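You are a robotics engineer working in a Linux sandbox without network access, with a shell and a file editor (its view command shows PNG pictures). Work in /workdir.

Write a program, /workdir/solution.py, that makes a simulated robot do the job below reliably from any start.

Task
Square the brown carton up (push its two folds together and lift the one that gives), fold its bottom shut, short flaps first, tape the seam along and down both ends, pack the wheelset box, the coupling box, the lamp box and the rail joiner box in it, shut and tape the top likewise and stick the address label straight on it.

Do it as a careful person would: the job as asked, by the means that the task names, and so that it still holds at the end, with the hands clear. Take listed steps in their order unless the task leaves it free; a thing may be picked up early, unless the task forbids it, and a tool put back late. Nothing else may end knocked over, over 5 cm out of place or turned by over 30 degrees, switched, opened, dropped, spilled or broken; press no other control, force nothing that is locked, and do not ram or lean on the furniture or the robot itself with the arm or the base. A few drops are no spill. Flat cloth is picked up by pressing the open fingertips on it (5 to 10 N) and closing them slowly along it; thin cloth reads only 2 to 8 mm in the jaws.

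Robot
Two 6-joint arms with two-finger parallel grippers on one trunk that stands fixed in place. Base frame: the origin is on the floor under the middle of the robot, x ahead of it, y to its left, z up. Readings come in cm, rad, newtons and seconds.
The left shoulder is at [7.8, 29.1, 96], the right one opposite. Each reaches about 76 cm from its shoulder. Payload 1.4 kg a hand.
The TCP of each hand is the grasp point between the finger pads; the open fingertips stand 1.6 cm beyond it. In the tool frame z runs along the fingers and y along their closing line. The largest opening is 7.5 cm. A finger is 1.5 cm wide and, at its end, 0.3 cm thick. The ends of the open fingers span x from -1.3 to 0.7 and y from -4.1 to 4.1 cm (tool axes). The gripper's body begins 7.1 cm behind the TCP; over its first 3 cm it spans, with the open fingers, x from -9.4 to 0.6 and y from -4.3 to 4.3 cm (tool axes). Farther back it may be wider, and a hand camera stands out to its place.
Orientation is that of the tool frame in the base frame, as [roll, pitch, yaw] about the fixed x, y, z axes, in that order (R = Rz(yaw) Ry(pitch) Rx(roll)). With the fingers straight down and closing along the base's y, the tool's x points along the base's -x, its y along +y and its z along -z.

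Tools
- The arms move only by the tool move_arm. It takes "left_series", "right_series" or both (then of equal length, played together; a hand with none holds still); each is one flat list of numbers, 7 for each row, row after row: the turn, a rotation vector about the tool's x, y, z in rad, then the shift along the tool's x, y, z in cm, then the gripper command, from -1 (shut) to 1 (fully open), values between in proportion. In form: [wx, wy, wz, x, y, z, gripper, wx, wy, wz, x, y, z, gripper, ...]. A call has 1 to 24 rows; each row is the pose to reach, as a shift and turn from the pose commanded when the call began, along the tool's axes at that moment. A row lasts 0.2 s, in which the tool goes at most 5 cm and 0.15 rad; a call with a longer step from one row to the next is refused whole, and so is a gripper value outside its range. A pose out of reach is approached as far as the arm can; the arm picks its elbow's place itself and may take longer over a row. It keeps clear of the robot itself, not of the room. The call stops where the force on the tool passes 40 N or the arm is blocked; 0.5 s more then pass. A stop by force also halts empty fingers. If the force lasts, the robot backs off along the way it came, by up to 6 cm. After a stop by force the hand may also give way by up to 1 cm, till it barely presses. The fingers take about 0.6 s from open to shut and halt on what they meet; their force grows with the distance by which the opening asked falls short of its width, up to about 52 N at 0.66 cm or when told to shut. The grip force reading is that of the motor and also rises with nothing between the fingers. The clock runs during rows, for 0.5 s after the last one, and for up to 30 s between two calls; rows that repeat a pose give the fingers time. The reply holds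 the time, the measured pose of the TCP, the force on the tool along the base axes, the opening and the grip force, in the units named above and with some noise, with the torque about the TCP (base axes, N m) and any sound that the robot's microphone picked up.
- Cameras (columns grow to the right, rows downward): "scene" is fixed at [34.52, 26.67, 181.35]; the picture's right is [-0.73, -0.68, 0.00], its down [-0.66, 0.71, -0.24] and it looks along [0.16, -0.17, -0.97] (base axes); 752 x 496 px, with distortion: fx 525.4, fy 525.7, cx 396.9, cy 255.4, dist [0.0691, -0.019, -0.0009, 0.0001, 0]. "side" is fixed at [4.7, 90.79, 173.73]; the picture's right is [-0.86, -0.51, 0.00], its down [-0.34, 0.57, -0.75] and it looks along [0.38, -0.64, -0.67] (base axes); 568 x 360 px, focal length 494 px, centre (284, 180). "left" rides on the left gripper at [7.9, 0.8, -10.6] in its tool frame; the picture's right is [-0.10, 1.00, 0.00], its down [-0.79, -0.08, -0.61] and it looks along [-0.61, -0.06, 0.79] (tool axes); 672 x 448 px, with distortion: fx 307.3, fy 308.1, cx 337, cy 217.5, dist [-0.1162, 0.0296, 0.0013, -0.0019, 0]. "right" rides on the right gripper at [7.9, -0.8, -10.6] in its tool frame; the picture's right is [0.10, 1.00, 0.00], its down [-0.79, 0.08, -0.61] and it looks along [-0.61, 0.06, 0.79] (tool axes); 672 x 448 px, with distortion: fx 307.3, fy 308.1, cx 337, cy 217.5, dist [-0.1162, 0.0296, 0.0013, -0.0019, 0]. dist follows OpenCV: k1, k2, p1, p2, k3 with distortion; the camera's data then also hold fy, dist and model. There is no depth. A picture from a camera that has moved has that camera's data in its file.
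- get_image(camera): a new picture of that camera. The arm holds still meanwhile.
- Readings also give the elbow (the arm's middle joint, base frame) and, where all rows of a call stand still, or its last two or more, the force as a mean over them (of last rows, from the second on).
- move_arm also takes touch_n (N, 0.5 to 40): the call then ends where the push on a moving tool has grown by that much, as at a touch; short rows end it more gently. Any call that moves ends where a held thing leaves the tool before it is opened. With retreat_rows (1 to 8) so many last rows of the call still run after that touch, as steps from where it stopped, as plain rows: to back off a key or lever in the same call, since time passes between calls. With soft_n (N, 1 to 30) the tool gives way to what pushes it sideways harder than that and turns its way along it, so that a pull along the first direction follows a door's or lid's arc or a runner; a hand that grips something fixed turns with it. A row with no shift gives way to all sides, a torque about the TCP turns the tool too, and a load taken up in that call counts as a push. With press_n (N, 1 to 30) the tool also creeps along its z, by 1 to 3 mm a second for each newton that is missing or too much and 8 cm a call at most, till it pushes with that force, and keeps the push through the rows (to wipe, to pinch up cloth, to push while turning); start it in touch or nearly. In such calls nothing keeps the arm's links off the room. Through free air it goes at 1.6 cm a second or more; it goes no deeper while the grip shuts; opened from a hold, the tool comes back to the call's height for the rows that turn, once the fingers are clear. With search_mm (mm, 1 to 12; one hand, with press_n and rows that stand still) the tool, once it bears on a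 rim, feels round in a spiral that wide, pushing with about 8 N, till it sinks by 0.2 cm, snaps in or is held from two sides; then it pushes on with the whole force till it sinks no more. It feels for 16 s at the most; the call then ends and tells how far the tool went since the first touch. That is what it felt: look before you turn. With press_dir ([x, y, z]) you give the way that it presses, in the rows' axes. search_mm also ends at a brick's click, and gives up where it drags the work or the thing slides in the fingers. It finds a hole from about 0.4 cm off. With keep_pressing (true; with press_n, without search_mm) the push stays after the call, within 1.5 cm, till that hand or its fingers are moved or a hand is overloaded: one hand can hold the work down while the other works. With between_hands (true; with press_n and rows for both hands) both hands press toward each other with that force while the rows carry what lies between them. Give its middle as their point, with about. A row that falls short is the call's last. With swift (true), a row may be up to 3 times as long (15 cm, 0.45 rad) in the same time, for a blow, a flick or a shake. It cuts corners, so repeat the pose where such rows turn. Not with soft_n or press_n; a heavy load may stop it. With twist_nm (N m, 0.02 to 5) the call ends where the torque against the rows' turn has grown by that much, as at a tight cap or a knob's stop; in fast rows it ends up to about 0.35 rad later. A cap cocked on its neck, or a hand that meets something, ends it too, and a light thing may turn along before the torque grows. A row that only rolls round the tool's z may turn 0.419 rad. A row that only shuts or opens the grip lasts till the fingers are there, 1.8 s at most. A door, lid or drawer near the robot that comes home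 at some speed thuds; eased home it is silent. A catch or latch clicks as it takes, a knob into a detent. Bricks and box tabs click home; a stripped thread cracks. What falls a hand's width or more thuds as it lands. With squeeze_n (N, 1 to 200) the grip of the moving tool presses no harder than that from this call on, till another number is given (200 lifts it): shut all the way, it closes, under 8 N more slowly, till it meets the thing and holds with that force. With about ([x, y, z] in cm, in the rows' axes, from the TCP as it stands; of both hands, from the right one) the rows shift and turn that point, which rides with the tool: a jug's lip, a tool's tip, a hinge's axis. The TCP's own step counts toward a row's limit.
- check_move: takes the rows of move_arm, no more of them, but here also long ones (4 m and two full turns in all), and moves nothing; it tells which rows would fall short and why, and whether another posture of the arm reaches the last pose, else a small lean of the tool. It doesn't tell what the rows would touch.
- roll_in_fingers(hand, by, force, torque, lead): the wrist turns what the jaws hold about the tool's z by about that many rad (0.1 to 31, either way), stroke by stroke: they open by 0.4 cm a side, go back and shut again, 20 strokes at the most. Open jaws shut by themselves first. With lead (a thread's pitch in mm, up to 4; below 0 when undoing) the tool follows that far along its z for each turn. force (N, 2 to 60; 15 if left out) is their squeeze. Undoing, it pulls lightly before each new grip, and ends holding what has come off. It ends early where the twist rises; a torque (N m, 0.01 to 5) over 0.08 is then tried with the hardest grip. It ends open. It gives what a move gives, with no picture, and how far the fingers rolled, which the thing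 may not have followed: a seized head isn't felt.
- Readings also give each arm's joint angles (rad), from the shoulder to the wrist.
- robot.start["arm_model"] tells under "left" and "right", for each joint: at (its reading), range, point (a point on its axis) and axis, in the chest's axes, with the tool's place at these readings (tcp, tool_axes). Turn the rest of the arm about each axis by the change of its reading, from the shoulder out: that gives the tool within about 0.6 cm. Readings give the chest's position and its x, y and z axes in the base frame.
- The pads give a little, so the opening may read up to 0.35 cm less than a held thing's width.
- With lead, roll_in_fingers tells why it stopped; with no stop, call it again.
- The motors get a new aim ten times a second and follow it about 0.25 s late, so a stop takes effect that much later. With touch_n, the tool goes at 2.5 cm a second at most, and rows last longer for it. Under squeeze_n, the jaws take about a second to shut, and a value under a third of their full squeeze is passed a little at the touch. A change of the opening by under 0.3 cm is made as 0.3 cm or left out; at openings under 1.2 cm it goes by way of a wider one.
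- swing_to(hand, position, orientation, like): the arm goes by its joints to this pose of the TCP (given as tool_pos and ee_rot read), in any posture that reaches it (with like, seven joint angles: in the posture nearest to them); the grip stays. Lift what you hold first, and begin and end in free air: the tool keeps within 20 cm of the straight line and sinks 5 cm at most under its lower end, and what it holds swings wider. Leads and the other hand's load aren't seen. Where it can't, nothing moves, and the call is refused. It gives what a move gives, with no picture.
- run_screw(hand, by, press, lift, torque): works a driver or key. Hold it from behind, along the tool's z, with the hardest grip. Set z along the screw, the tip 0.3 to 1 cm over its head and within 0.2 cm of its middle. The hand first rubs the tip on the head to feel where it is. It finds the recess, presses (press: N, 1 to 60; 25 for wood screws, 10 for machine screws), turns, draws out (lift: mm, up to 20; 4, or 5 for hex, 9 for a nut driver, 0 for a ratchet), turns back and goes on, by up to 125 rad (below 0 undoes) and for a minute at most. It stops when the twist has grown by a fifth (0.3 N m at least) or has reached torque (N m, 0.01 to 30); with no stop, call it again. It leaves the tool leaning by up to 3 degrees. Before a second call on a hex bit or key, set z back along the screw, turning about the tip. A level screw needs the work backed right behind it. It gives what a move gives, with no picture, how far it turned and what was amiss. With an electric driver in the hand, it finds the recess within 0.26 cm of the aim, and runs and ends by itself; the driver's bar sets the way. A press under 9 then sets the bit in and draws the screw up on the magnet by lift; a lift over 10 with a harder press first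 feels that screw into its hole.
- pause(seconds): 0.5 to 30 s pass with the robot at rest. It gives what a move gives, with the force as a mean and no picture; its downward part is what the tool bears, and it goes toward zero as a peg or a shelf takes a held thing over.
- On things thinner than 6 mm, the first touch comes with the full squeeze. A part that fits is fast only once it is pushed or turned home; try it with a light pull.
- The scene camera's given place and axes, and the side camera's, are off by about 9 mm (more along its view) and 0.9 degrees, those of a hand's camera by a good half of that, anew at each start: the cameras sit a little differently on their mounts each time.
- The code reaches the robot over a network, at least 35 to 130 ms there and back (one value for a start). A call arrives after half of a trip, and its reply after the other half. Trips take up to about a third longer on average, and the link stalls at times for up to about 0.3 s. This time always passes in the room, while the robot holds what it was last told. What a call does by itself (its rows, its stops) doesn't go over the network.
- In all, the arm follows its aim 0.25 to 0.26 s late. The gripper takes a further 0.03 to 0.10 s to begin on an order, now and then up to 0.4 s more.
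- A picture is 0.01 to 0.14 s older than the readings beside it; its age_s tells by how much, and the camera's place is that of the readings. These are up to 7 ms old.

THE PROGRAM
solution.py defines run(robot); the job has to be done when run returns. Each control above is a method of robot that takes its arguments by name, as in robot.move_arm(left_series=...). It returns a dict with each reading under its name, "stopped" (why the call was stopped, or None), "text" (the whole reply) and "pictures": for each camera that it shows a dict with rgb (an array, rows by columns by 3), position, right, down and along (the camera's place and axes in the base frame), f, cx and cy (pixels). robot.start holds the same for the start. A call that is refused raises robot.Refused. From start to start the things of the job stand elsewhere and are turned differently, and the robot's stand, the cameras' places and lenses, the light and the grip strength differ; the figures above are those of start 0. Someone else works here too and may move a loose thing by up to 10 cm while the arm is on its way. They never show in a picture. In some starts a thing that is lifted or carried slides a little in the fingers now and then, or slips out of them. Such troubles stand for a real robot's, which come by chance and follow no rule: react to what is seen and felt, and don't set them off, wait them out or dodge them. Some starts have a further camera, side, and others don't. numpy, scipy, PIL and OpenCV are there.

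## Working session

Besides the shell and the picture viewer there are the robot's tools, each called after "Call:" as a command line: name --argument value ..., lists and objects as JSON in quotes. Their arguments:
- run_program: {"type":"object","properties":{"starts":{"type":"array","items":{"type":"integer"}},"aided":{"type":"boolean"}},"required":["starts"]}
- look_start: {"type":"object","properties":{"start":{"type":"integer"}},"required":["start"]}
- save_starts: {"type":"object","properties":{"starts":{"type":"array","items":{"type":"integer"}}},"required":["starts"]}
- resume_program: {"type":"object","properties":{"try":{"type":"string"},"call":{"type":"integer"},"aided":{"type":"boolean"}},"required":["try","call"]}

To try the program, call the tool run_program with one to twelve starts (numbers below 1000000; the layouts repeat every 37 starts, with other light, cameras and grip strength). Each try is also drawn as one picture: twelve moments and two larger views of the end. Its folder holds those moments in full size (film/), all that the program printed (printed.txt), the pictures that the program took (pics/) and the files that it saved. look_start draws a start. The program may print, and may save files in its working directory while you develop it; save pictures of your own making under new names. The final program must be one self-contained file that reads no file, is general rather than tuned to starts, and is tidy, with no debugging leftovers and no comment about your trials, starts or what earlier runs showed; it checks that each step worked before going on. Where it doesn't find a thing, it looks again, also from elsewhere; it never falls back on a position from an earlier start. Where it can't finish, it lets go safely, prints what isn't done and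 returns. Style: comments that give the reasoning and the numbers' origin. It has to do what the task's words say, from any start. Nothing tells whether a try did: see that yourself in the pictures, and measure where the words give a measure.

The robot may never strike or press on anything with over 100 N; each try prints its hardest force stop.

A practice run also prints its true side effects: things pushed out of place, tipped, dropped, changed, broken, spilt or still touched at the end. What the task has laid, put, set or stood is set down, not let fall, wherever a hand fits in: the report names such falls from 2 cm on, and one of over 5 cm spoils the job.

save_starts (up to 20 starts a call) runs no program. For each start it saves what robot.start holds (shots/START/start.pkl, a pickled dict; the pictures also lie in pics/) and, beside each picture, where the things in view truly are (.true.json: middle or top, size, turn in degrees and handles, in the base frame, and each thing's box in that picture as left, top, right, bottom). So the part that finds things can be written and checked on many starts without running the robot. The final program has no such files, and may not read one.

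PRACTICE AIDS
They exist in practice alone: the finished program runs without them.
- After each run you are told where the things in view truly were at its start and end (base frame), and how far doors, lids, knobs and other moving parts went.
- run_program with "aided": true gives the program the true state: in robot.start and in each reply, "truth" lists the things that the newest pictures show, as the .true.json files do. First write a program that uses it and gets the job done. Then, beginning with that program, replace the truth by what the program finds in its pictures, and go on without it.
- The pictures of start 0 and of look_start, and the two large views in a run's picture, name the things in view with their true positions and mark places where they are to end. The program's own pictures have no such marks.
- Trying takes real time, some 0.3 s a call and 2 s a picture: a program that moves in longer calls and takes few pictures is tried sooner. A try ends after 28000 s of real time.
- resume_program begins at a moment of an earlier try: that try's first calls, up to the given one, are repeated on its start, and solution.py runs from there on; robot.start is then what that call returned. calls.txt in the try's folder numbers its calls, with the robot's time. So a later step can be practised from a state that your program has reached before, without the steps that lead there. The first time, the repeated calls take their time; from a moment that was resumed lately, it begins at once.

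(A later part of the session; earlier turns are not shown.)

View /workdir/v/m.png

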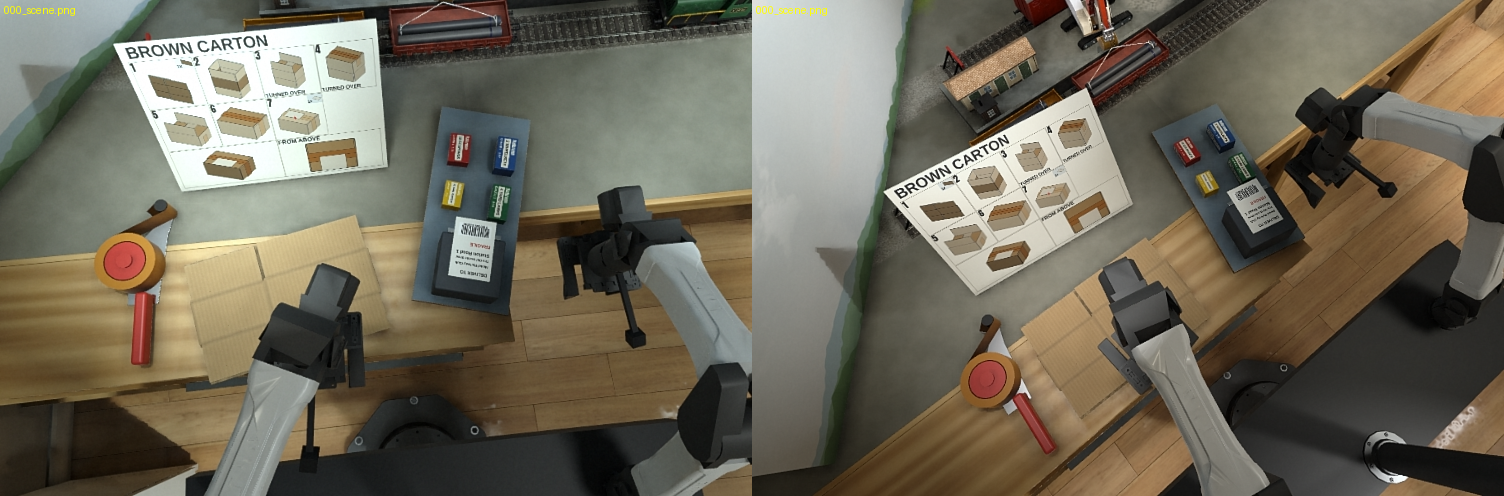

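```bash
cd /workdir && ls && wc -l src/*.py core.py
```

```text
__pycache__
aik.py
build.py
ck
ckl.py
core.py
crop.py
d0.txt
d1.txt
dev.py
dry0.txt
dry1.txt
e.py
e1.py
ed.py
fake.py
fitk.py
geo.py
gt.pkl
kin.py
last.sh
layouts.pkl
lib.py
model.pkl
mont.py
p1.py
p2.py
p3.py
p4.py
p5.py
pics
plan.py
r1.py
reach1.py
reach2.py
reach3.py
reach4.py
reach5.py
runs
s1.py
s2.py
s3.py
s4.py
s5.py
s6.py
shots
solution.py
solution_dev.py
src
src_083
src_092
src_bak_ctx7
start0
states
steps.py
t1.py
t_ba.py
t_ba2.py
t_ba3.py
t_bar.py
t_body.py
t_body2.py
t_bx.py
t_cal.py
t_cal2.py
t_cal3.py
t_cf.py
t_cf2.py
t_cf3.py
t_cf4.py
t_col.py
t_dbg.py
t_depth.py
t_fetch.py
t_find.py
t_flat.py
t_go.py
t_go2.py
t_go3.py
t_gt.py
t_gt2.py
t_hand.py
t_lay.py
t_ov.py
t_path.py
t_pk.py
t_pk2.py
t_pose.py
t_pose2.py
t_pose3.py
t_r1.py
t_rect.py
t_rip.py
t_rip2.py
t_rol.py
t_scan.py
t_sf.py
t_show.py
t_slip.py
t_static.py
t_su.py
t_tab.py
t_w.py
t_x.py
tab.py
tab2.py
tab3.py
tab4.py
tops.py
tr.py
util.py
v
vis.py
x1.py
x2.py
x3.py
x4.py
x5.py
x6.py
x7.py
x8.py
   144 src/a_base.py
   173 src/b_arm.py
   283 src/c_rig.py
   422 src/d_vision.py
   121 src/e_calib.py
   149 src/e_gun.py
  1267 src/f_job.py
  2559 core.py
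  5118 total
```

```bash
cd /workdir && sed -n 1,520p src/f_job.py
```

```text
# ---------------------------------------------------------------------------------------
# The job
# ---------------------------------------------------------------------------------------

# For the things that lie about: shape, least score of a true match, middle and size.
THINGS = {
    "board": (board_shape(), 0.4, (0, 0, -BOARD[2] / 2), BOARD),
    "label": (label_shape(True), 0.7, (1.4, 0, -3.75), (14.2, 12, 7.5)),
    "gun": (gun_shape(), 0.45, (9.3, 1.75, 2.9), (30.7, 12.5, 5.8)),
    "flat carton": (flat_shape(), 0.66, (0, -HALF_X, 0.6), (2 * OPEN, 2 * (HALF_X + HALF_Y), 1.2)),
    **{name: (None, 0.42) for name in BOXES},
}
CARTON_SCORE = 0.22
GUN_EVIDENCE = 12
TRIES = 7


def sliding_grasp(tilt, gun, up=0):
    return Goal(gun.at(0, 0, 1 + up), aim(gun.yaw, tilt))


def working_grasp(gun, up=0):
    """4 cm ahead of the handle's middle, with the tool's x toward the gun's nose: only so
    can the wrist roll it through the whole stroke."""
    return Goal(gun.at(4, 0, 0.5 + up), aim(gun.yaw, 0, 180))


WORKING_GRIP = Pose(*working_grasp(Place(NOTHING, 0))[:2])
STRETCHES = "right end", "seam", "left end"

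# The carton is worked on with its right end turned toward the right arm, which can then
# reach round to the far flap while the left hand brings the gun from the near side.
WORK_YAW = -22
PACKING_LEAN = 17   # lifts the hand's camera over the short flap

# From these two poses the left hand's camera sees the bench beside and behind the carton.
SCANNING = Goal(vec(29, 43, 106), aim(24, 29), gap=WIDE), Goal(vec(33, 55, 107), aim(-2, 34, -50), gap=WIDE)

# For calibrating, left hand and right. The fingertips are shown to the scene camera flat
# side up, over the middle of the work: x, y and azimuth. The hands' cameras look down on
# the things with their wrists rolled all ways: x, y, z, azimuth, tilt and roll.
SHOWING = (((52, 22, -35), (48, -10, 45)), ((52, 18, -50), (50, 2, 80)), ((42, 20, -30), (42, 4, 60)))
LOOKING = (((44, 24, 96, -17, 13, 100), (43, -9, 97, 42, 28, -100)),
           ((42, 18, 95, 5, 18, 0), (36, -15, 96, 30, 14, 0)),
           ((47, 22, 93, 12, 14, -100), (43, -14, 95, 13, 38, 100)),
           ((51, 25, 95, 18, 14, -140), (45, -4, 94, -23, 30, 140)))


class Job:
    def __init__(self, robot):
        self.robot = robot
        self.rig = Rig(robot)
        self.left, self.right = self.rig.hands
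        self.places = {}
        self.carton = None
        self.gun_home = None   # where the gun lay at first
        self.gun_park = None   # where it lies ready
        self.gun_grip = None   # the hand's pose in its axes
        self.first_offset = None   # where the hand's camera saw it when it was taken
        self.errors = None     # of the cameras and arms, once they are calibrated
        self.sizes = {name: size for name, (_, size) in BOXES.items()}   # as they lie
        self.attitudes = []    # how else the carton may be lying if a turn goes wrong
        self.way_out = []      # takes the left hand out of the carton
        self.lost = set()      # things whose places are in doubt

    def steps(self):
        """What is to be done, in order."""
        close = (("fold the short flaps of the {}", self.fold_short_flaps),
                 ("fold the long flaps of the {}", self.fold_long_flaps),
                 ("tape the {}", self.tape))
        return [("find the things", self.survey),
                ("lay the tape gun ready", self.park_gun),
                ("square the carton up", self.square),
                ("stand the carton bottom up", self.stand_up),
                *[(name.format("bottom"), step) for name, step in close],
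                ("turn the carton over", self.turn_over),
                *[("pack the " + name, partial(self.pack, name)) for name in BOXES],
                *[(name.format("top"), step) for name, step in close],
                ("put the tape gun back", self.return_gun),
                ("stick the label on", self.stick_label)]

    def attempt(self, step):
        """Every step starts from what it finds, so after a snag it can simply be run again."""
        for tries in range(TRIES):
            try:
                if tries:
                    self.clear_hands()
                    self.take_stock()
                return step()
            except (Snag, self.robot.Refused) as snag:
                if tries == TRIES - 1:
                    raise Snag(str(snag)) from snag
                print(f"Once more, since {snag}.")

    def clear_hands(self):
        """Lets go of the carton, backs away from it and puts down what is carried."""
        rig, eased = self.rig, {}
        for hand in rig.hands:
            if hand.holds in THINGS and hand.holds != "label" and hand.width < 1:
                self.note(hand.holds, self.places[hand.holds])
                self.lost.add(hand.holds)
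                hand.let_go()
            on_card = not hand.holds and hand.gap == 0 and hand.width > 0.12
            eased[hand] = [Goal(hand.p, hand.R, gap=hand.width + 1.5 if on_card else hand.gap)] * 3
        rig.send(eased)
        way_out, self.way_out = self.way_out, []
        above = [goal for goal in way_out if goal.p[2] > self.left.p[2]]
        if above:
            rig.go(self.left, *above)
        for hand in rig.hands:
            # The best of some short ways: back along the fingers, up, or out to either side.
            ways = [Goal(hand.p + 4 * way + 2 * Z, hand.R) for way in (-hand.R[:, 2], Z, Y, -Y, -X)]
            ways = [goal for goal in ways if hand.joints_for(goal)[1] > 0] + [Goal(hand.p, hand.R)]
            rig.go(hand, max(ways, key=lambda goal: rig.ease(hand, [goal])), step=1)
            hand.recover_command()
        if self.left.holds == "gun":
            self.lay_gun_down()

    def take_stock(self):
        self.rest()
        for hand in self.rig.hands:
            hand.recover_command()
        if self.carton:
            self.see_carton("shear", "near", "far", "left", "right")
        if "gun" in self.lost:
            self.fetch_gun()

    def give_up(self):
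        for wind_down in (self.clear_hands, self.put_boxes_down, self.rest):
            try:
                wind_down()
            except (Snag, self.robot.Refused) as snag:
                print(f"While letting go: {snag}.")

    # -- Looking ------------------------------------------------------------------------

    def look(self, camera="scene"):
        picture = self.robot.get_image(camera=camera)["pictures"][camera]
        view = View(picture, self.left.covers() + self.right.covers(), 1 if camera == "scene" else 2)
        if self.errors is None:
            return view
        if camera == "scene":
            return view.moved(self.errors[camera])
        hand = self.left if camera == "left" else self.right
        return hand.arm.carry(view, hand.joints, self.errors[camera, "camera"])

    def rest(self, *hands):
        """Takes the hands out of the view: out to the sides, or with a load to its refuge."""
        goals = {hand: hand.refuge if hand.holds else Goal(vec(29, 55 * hand.side, 100), aim(47 * hand.side, 30))
                 for hand in hands or self.rig.hands}
        goals = {hand: goal for hand, goal in goals.items() if goal and length(goal.p - hand.p) > 3}
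        if goals:
            self.rig.travel(goals)

    def note(self, name, place):
        self.places[name] = place
        bulk = ((0, 0, self.sizes[name][2] / 2), self.sizes[name]) if name in BOXES else THINGS[name][2:]
        self.rig.obstacles[name] = [block(place, *bulk)]

    def shape(self, name):
        return box_shape(name, self.sizes[name]) if name in BOXES else THINGS[name][0]

    def note_carton(self, carton):
        self.carton = carton.grounded()
        self.rig.obstacles["carton"] = [self.carton.block()]

    def spot(self, view, name, guesses, reach, swing):
        """Notes the thing's place if the view shows it near one of the guesses."""
        if name in BOXES and name in self.places:
            # Glare can wash a box's colour out, and then another box would fit as well.
            view.covers += [block(self.places[other], (0, 0, size[2] / 2), vec(*size) + 0.8)
                            for other, size in self.sizes.items() if other != name]
        place, score = max((view.find(self.shape(name), guess, reach, swing) for guess in guesses),
                           key=lambda fit: fit[1])
        if name in BOXES and swing == 90:
            # A box that may have fallen can lie on any face, and on the board or beside it.
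            place = place._replace(p=vec(*place.p[:2], self.ground(place.p)))
            long, wide, high = BOXES[name][1]
            fits = [(*view.find(box_shape(name, size), place, 2, 90), size, bonus) for size, bonus in (
                ((long, wide, high), 0.05), ((long, high, wide), 0), ((wide, high, long), 0))]
            place, score, self.sizes[name], _ = max(fits, key=lambda fit: fit[1] + fit[3])
        if score > THINGS[name][1]:
            self.note(name, place)
        return score > THINGS[name][1]

    def ground(self, point):
        """The height of what lies under a point: the carton's floor, the board or the bench."""
        for place, half, height in ((self.carton and self.carton.place, (HALF_X, HALF_Y), 2 * CARD),
                                    (self.places["board"], (BOARD[0] / 2, BOARD[1] / 2), BOARD[2])):
            if place and (np.abs(place.local(point)[:2]) < half).all():
                return BENCH + height
        return BENCH

    def search(self, name):
        """Finds a thing that is no longer where it was: from above, else from the hands."""
        last = self.places[name]
        reach, swing = (22, 90) if name in BOXES else (12, 45)
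        self.rest()
        if self.spot(self.look(), name, [last], reach, swing):
            return
        hand = self.left if last.p[1] > 5 else self.right
        toward = last.p - hand.arm.turret
        for azimuth in bearing(toward) + vec(0, 25, -25):
            goal = self.rig.choose(hand, [Goal(last.p + rz(azimuth) @ vec(-back, 0, 22), aim(azimuth, 16 + back))
                                          for back in (9, 15, 21)], lambda goal: [goal])
            self.rig.travel({hand: goal})
            if self.spot(self.look(hand.name), name, [last], 12, swing):
                return
        raise Snag(f"the {name} is not to be found")

    def reach_for(self, name, goals_of, camera):
        """Travels to goals beside a thing, and makes sure that it hasn't been moved since."""
        for _ in range(3):
            before = self.places[name]
            self.rig.travel(goals_of(before))
            if self.look(camera).confirms(self.shape(name), before, 0.8 * THINGS[name][1], 1.2):
                return before
            self.search(name)
            if length(self.places[name].p - before.p) < 1:
                self.rig.travel(goals_of(self.places[name]))
                return self.places[name]
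        raise Snag(f"the {name} keeps being elsewhere")

    def see_carton(self, *unknown):
        """Measures the carton's place and the named angles, and tells how it lies."""
        for _ in range(2):
            self.rest()
            view = self.look()
            carton, score = max((guess.fit(view, unknown) for guess in (self.carton, *self.attitudes)),
                                key=lambda fit: view.evidence(fit[0].shape(), fit[0].place))
            if score > CARTON_SCORE * (2 if carton.shape().spots else 1):
                self.attitudes = []
                return self.note_carton(carton)
            unknown = "shear", "near", "far", "left", "right"
        raise Snag("the carton is not to be seen as it should be")

    def approach(self, goals_of):
        """Travels to goals beside the carton, and makes sure that it hasn't been moved."""
        for _ in range(3):
            before = self.carton.place
            self.rig.travel(goals_of(before))
            if self.look().confirms(self.carton.shape(), before, CARTON_SCORE, 0.8):
                return before
            self.see_carton()
            if not self.carton.place.differs(before, 0.8, 3):
                self.rig.travel(goals_of(self.carton.place))
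                return self.carton.place
        raise Snag("the carton keeps being elsewhere")

    def survey(self):
        # Till the things are found, all that is lower than the feeder counts as taken.
        # Behind the work stands the instruction card.
        self.rig.obstacles = {"bench": [Block(vec(100, 0, BENCH - 20), LEVEL, vec(73, 200, 20))],
                              "trunk": [Block(vec(0, 0, 66), LEVEL, vec(15.8, 45, 20)),
                                        *[Block(vec(4, y, 90), LEVEL, vec(8, 4, 12)) for y in (-30, 30)]],
                              "card": [Block(vec(80, 25, 95), LEVEL, vec(15, 27, 15))],
                              "unseen": [Block(vec(65, 0, BENCH), LEVEL, vec(35, 70, 9))]}
        self.rest()
        view = self.look()
        found = self.spot(view, "board", [Place(vec(57, -18, BENCH + BOARD[2]), 0)], (12, 16), 35)
        if found:
            board = self.places["board"]
            ends = [Place(board.at(11 * end, 0, LABEL_Z - board.p[2]), board.yaw + 90 - 90 * end)
                    for end in (1, -1)]
            found = (self.spot(view, "label", ends, 6, 15)
                     and all(self.spot(view, name, [board], (20, 10), 30) for name in BOXES))
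        if not (found and self.spot(view, "flat carton", [Place(vec(48, 20, BENCH), 0)], (10, 18), 35)):
            raise Snag("not everything is in view")
        guess = Place(vec(42, 42, BENCH), 0)
        self.spot(view, "gun", [guess], (10, 18), 35)
        if self.errors is None:
            self.calibrate(view)
        if "gun" not in self.places:
            self.places["gun"] = guess
            self.search("gun")
        del self.rig.obstacles["unseen"]
        board = self.places["board"]
        corners = np.array([board.at(x * BOARD[0] / 2, y * BOARD[1] / 2, 0) for x in (-1, 1) for y in (-1, 1)])
        # There is bench at least as near as the board and the gun's butt, which lie on it.
        self.front = min(corners[:, 0].min(), self.places["gun"].at(-6.5, 0, 0)[0])
        self.board_edge = corners[:, 1].max()
        self.rig.obstacles["card"] = [Block(vec(max(self.front + 48, 80), 25, 95), LEVEL, vec(15, 27, 15))]

    def calibrate(self, scene):
        hands = self.rig.hands
        things = {name: (self.shape(name), place) for name, place in self.places.items()}
        calibration = Calibration(hands, things, scene)
        for poses in SHOWING:
            self.rig.travel({hand: Goal(vec(x, y, 93), aim(azimuth, 68, 90 * hand.side), gap=0)
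                             for hand, (x, y, azimuth) in zip(hands, poses)})
            view = self.look()
            view.covers = []
            for hand in hands:
                calibration.add_fingertips(view, hand)
        calibration.solve()
        for poses in LOOKING:
            self.rig.travel({hand: Goal(vec(*pose[:3]), aim(*pose[3:]), gap=WIDE) for hand, pose in zip(hands, poses)})
            for hand in hands:
                calibration.add_hand_picture(self.look(hand.name), hand)
        calibration.solve()
        self.errors = calibration.errors
        for hand in hands:
            hand.correct(self.errors[hand.name])
        for name in things:
            self.note(name, calibration.place(name, self.errors))
        self.rest()

    # -- The tape gun ---------------------------------------------------------------------

    def grasp_gun(self, grasp):
        """Shuts the left hand on the handle; grasp gives its goal for a place of the gun."""
        rig, hand = self.rig, self.left
        if "gun" in self.lost:
            self.fetch_gun()
        self.lost.add("gun")
        gun = self.reach_for("gun", lambda gun: {hand: grasp(gun, 6)._replace(gap=WIDE)}, "left")
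        rig.go(hand, grasp(gun))
        rig.grip(hand, 0, squeeze_n=200)
        if not 1.5 < hand.width < 3:   # the handle is 2.2 cm thick
            self.let_gun_go()
            raise Snag("the fingers missed the gun's handle")
        return gun

    def let_gun_go(self):
        self.rig.grip(self.left, WIDE)
        self.rig.shift(self.left, -6 * self.left.goal.R[:, 2], step=2.5)

    def note_gun(self, place):
        self.note("gun", place)
        self.lost.discard("gun")

    def slide_gun(self, target):
        """Slides the gun over the bench. It turns about its handle with its nose far from
        the robot, so it goes outward before it turns to the left, and turns back first."""
        def way(gun):
            return gun, Place(target.p, gun.yaw) if target.yaw > gun.yaw else Place(gun.p, target.yaw), target

        tilt = self.rig.choose(self.left, (0, 8, 16, 24), lambda tilt: [
            sliding_grasp(tilt, place, up) for place in way(self.places["gun"]) for up in (0, 6)],
            without=("gun", "flat carton"))
        gun = self.grasp_gun(partial(sliding_grasp, tilt))
        self.rig.go(self.left, *[sliding_grasp(tilt, place) for place in way(gun)[1:]], step=2)
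        self.let_gun_go()
        self.note_gun(target)

    def park_gun(self):
        """Lays the gun out of the carton's way, nose to the left, where the wrist can
        take it from both sides."""
        first = max(50, self.places["flat carton"].p[1] + 22, self.flat_spot().p[1] + 22)
        spots = [Place(vec(self.front + x, first + y, BENCH), yaw)
                 for y in (0, -2, -4) for x in (9, 7.5, 6) for yaw in (98, 103, 108)]

        def grasps(gun):
            return [grasp(gun, up) for grasp in (partial(sliding_grasp, 0), working_grasp) for up in (0, 6)]

        self.gun_home = self.gun_home or self.places["gun"]
        self.gun_park = self.rig.choose(self.left, spots, grasps, without=("gun", "flat carton"))
        self.slide_gun(self.gun_park)

    def return_gun(self):
        self.slide_gun(self.gun_home)

    def hold_gun(self, grip):
        held, self.gun_grip = grip.inverse(), grip
        self.left.take("gun", np.column_stack([held.at(GUN_BALLS[:, :3]), GUN_BALLS[:, 3]]), self.left.refuge,
                       (held.at(GUN_MIDDLE), -GUN_WEIGHT * Z))
        self.rig.obstacles.pop("gun", None)

    def take_gun(self):
        hand = self.left
        self.grasp_gun(working_grasp)
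        self.hold_gun(WORKING_GRIP)
        self.rig.shift(hand, NOTHING, 6 * Z)
        self.first_offset = self.gun_offset()[0]
        self.check_grip()
        hand.refuge = hand.goal

    def gun_offset(self):
        return gun_offset(self.look("left"), Pose(self.left.tip, self.left.R).then(WORKING_GRIP.inverse()))

    def check_grip(self):
        """Makes the roller the hand's working point, wherever the handle has slid to. Across
        the handle the camera is only good for changes, and the gun may have pitched."""
        offset, score = self.gun_offset()
        along, across = offset[0], offset[2] - self.first_offset[2]
        if score > 0.28:
            self.hold_gun(WORKING_GRIP._replace(p=WORKING_GRIP.p - (along, 0, across)))
        if score < 0.28 or abs(along) > 2 or abs(across) > 0.6:
            raise Snag("the gun has slid in the fingers")
        self.left.work_with(self.gun_grip.inverse().at(ROLLER))

    def gun_rests(self):
        """Poses in which the gun may be let go, the park first, and how much speaks against
        each. Rolled by up to 55 degrees it drops onto its plate, its middle by 2.5 cm. One
        that is upside down has to be stood on edge first."""
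        park = self.gun_park
        poses = [(park.p, park.R, -20)]
        for roll, pitch, x, y, yaw in product((0, 25, 45, 55, -25, -45, 85, 100, -85), (0, 15, 35), (11, 16, 21),
                                              (-4, 3, 10), range(-180, 180, 20)):
            R = rz(park.yaw + yaw) @ ry(pitch) @ rx(roll)
            poses.append((vec(self.front + x, park.p[1] + y, 0) - R @ GUN_MIDDLE, R,
                          100 * (abs(roll) > 60) + abs(yaw) / 15))
        p, R, faults = map(np.array, zip(*poses))
        rests = on_bench(Pose(p, R))
        corners = rests.at(GUN_CORNERS)
        free = ((corners[..., 0].min(1) > self.front + 2)
                & (distances(corners, self.rig.blocks(("bench", "gun"))).min((1, 2)) > 5))
        free[0] = True
        # Pointing down, the fingers reach 44 cm.
        faults += np.maximum(length((rests.at(HANDLE) - self.left.arm.turret)[:, :2]) - 44, 0)
        return rests.pick(free), (faults + 8 * (rests.at(GUN_MIDDLE)[:, 2] - BENCH))[free]

    def rests_in_reach(self, grip, joints, rests, faults):
        """Adds to the faults how tight each rest is for the arm in this grip, and how far
        the arm has to swing from these joint angles."""
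        tool = rests.then(grip)
        ease = np.min([self.left.eases(Goal(tool.p + way, tool.R, gap=WIDE), self.rig.blocks(["gun"]))
                       for way in (NOTHING, 4 * Z - 4 * tool.R[..., 2])], 0)
        swing = np.abs(self.left.joints_for(tool)[0] - joints) @ LEVERS
        return faults + np.interp(ease, (0, 0.1, 0.3, 1), (1000, 20, 4, 0)) + 0.15 * swing

    def lay_gun_down(self):
        """At the best rest that there is a way to, or else right where it is."""
        rig, hand = self.rig, self.left
        hand.work_with(NOTHING)
        rests, faults = self.gun_rests()
        faults = self.rests_in_reach(self.gun_grip, hand.joints, rests, faults)
        rest = on_bench(Pose(hand.tip, hand.R).then(self.gun_grip.inverse()))
        for best in np.argsort(faults)[:min((faults < 500).sum(), 12):3]:
            p, R = rests.pick(best).then(self.gun_grip)
            if rig.try_travel({hand: Goal(p + 5 * Z, R)}):
                rest = rests.pick(best)
                break
        p, R = rest.then(self.gun_grip)
        rig.go(hand, Goal(p + 0.5 * Z, R), step=0.8)
        hand.let_go()
        rig.obstacles["gun"] = gun_blocks(rest)
        rig.go(hand, Goal(p, R))
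        self.let_gun_go()
        if length(rest.p - self.gun_park.p) < 0.1:
            self.note_gun(self.gun_park)

    def fetch_gun(self):
        """Brings a gun that has fallen or been moved back to its park. Each round gets it
        nearer, or nearer to lying right side up."""
        shoved_from = NOTHING
        for _ in range(8):
            views = []
            for goal in SCANNING:
                self.rig.travel({self.left: goal})
                views.append(self.look("left"))
            views.append(self.look())
            for view in views:
                view.covers += self.rig.obstacles.get("carton", [])
            gun, evidence = find_gun(views)
            if evidence < GUN_EVIDENCE:
                raise Snag("the gun is not to be found")
            place = Place(vec(*gun.p[:2], BENCH), bearing(gun.R[:, 0]))
            if gun.R[2, 2] > cos(15) and not place.differs(self.gun_park, 2, 8):
                return self.note_gun(place)
            self.rig.obstacles["gun"] = gun_blocks(gun)
            fault, grip, skew = self.best_gun_grip(gun)
            shove = self.drag_gun if abs(gun.R[2, 2]) > cos(50) else self.topple_gun
            if fault > (75 if length(gun.p - shoved_from) > 3 else 500) and shove(gun):
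                shoved_from = gun.p
            elif fault < 500:
                self.carry_gun(gun, grip, skew)
            else:
                break
        raise Snag("the gun can't be got back to its place")

    def best_gun_grip(self, gun):
        """The grip that allows the best rest, what speaks against it, and how far the fingers
        are turned from it. They may come 20 degrees askew: they turn the gun as they shut."""
        rig, hand = self.rig, self.left
        grips, (rests, faults) = gun_grips(), self.gun_rests()
        tools, options = gun.then(grips), [(np.inf, None, None)]
        for skew in [NOTHING] + [np.radians(angle) * axis for angle in (20, -20) for axis in (gun.R[:, 0], Z)]:
            R = turn(skew) @ tools.R
            ease = np.min([hand.eases(Goal(tools.p - back * R[..., 2], R, gap=WIDE), rig.blocks(["card"]))
                           for back in (0, 2, 4, 7)], 0)
            joints, room = hand.joints_for(Goal(tools.p + 4 * Z, R))
            # The farther a grip is from the centre of mass, the sooner the gun droops in it.
            options += [(30 * length(skew) + 25 * (1 - ease[k]) + length(grips.p[k] - GUN_MIDDLE)
                         + self.rests_in_reach(grips.pick(k), joints[k], rests, faults).min(), grips.pick(k), turn(skew))
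                        for k in np.flatnonzero((ease > 0.15) & (room > 0.03))]
        return min(options, key=lambda option: option[0])

    def carry_gun(self, gun, grip, skew):
        rig, hand = self.rig, self.left
        p, R = gun.then(grip)
        far, *near = [Goal(p - back * skew @ R[:, 2], skew @ R, gap=WIDE) for back in (7, 4, 0)]
        rig.travel({hand: far})
        rig.go(hand, *near, step=1)
        rig.grip(hand, 0, squeeze_n=200)
        if hand.width < 1.5:
            return self.let_gun_go()
        self.hold_gun(grip)
        rig.shift(hand, NOTHING, 4 * Z, step=1)
        self.lay_gun_down()

    def reach_out(self, points, gap):
        """Goals that take the left fingertips through the points, slanted outward as far as
        the reach demands, or None."""
        def goals(style):
            axes = [aim(bearing(point - self.left.arm.turret) + style[0], style[1]) for point in points]
            return [Goal(point - 0.7 * R[:, 0], R, gap=gap) for point, R in zip(points, axes)]

        best = goals(self.rig.choose(self.left, product((0, -15, -30), (30, 40, 50, 58)), goals, ("gun", "card")))
        return best if self.rig.ease(self.left, best, ("gun", "card")) > -0.5 else None

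    def topple_gun(self, gun):
        """Tips a gun that stands on edge onto its plate. Gives whether that can be done."""
        rim, side = gun.at(HUB) + (ROLL_RADIUS - 1.5) * Z, gun.R[:, 2] * (1, 1, 0)
        goals = self.reach_out([rim + 7 * side + 6 * Z, rim + 7 * side, rim - 5 * side, rim + 6 * Z], 0)
        if goals:
            self.rig.travel({self.left: goals[0]})
            self.rig.go(self.left, *goals[1:], step=0.8)
```

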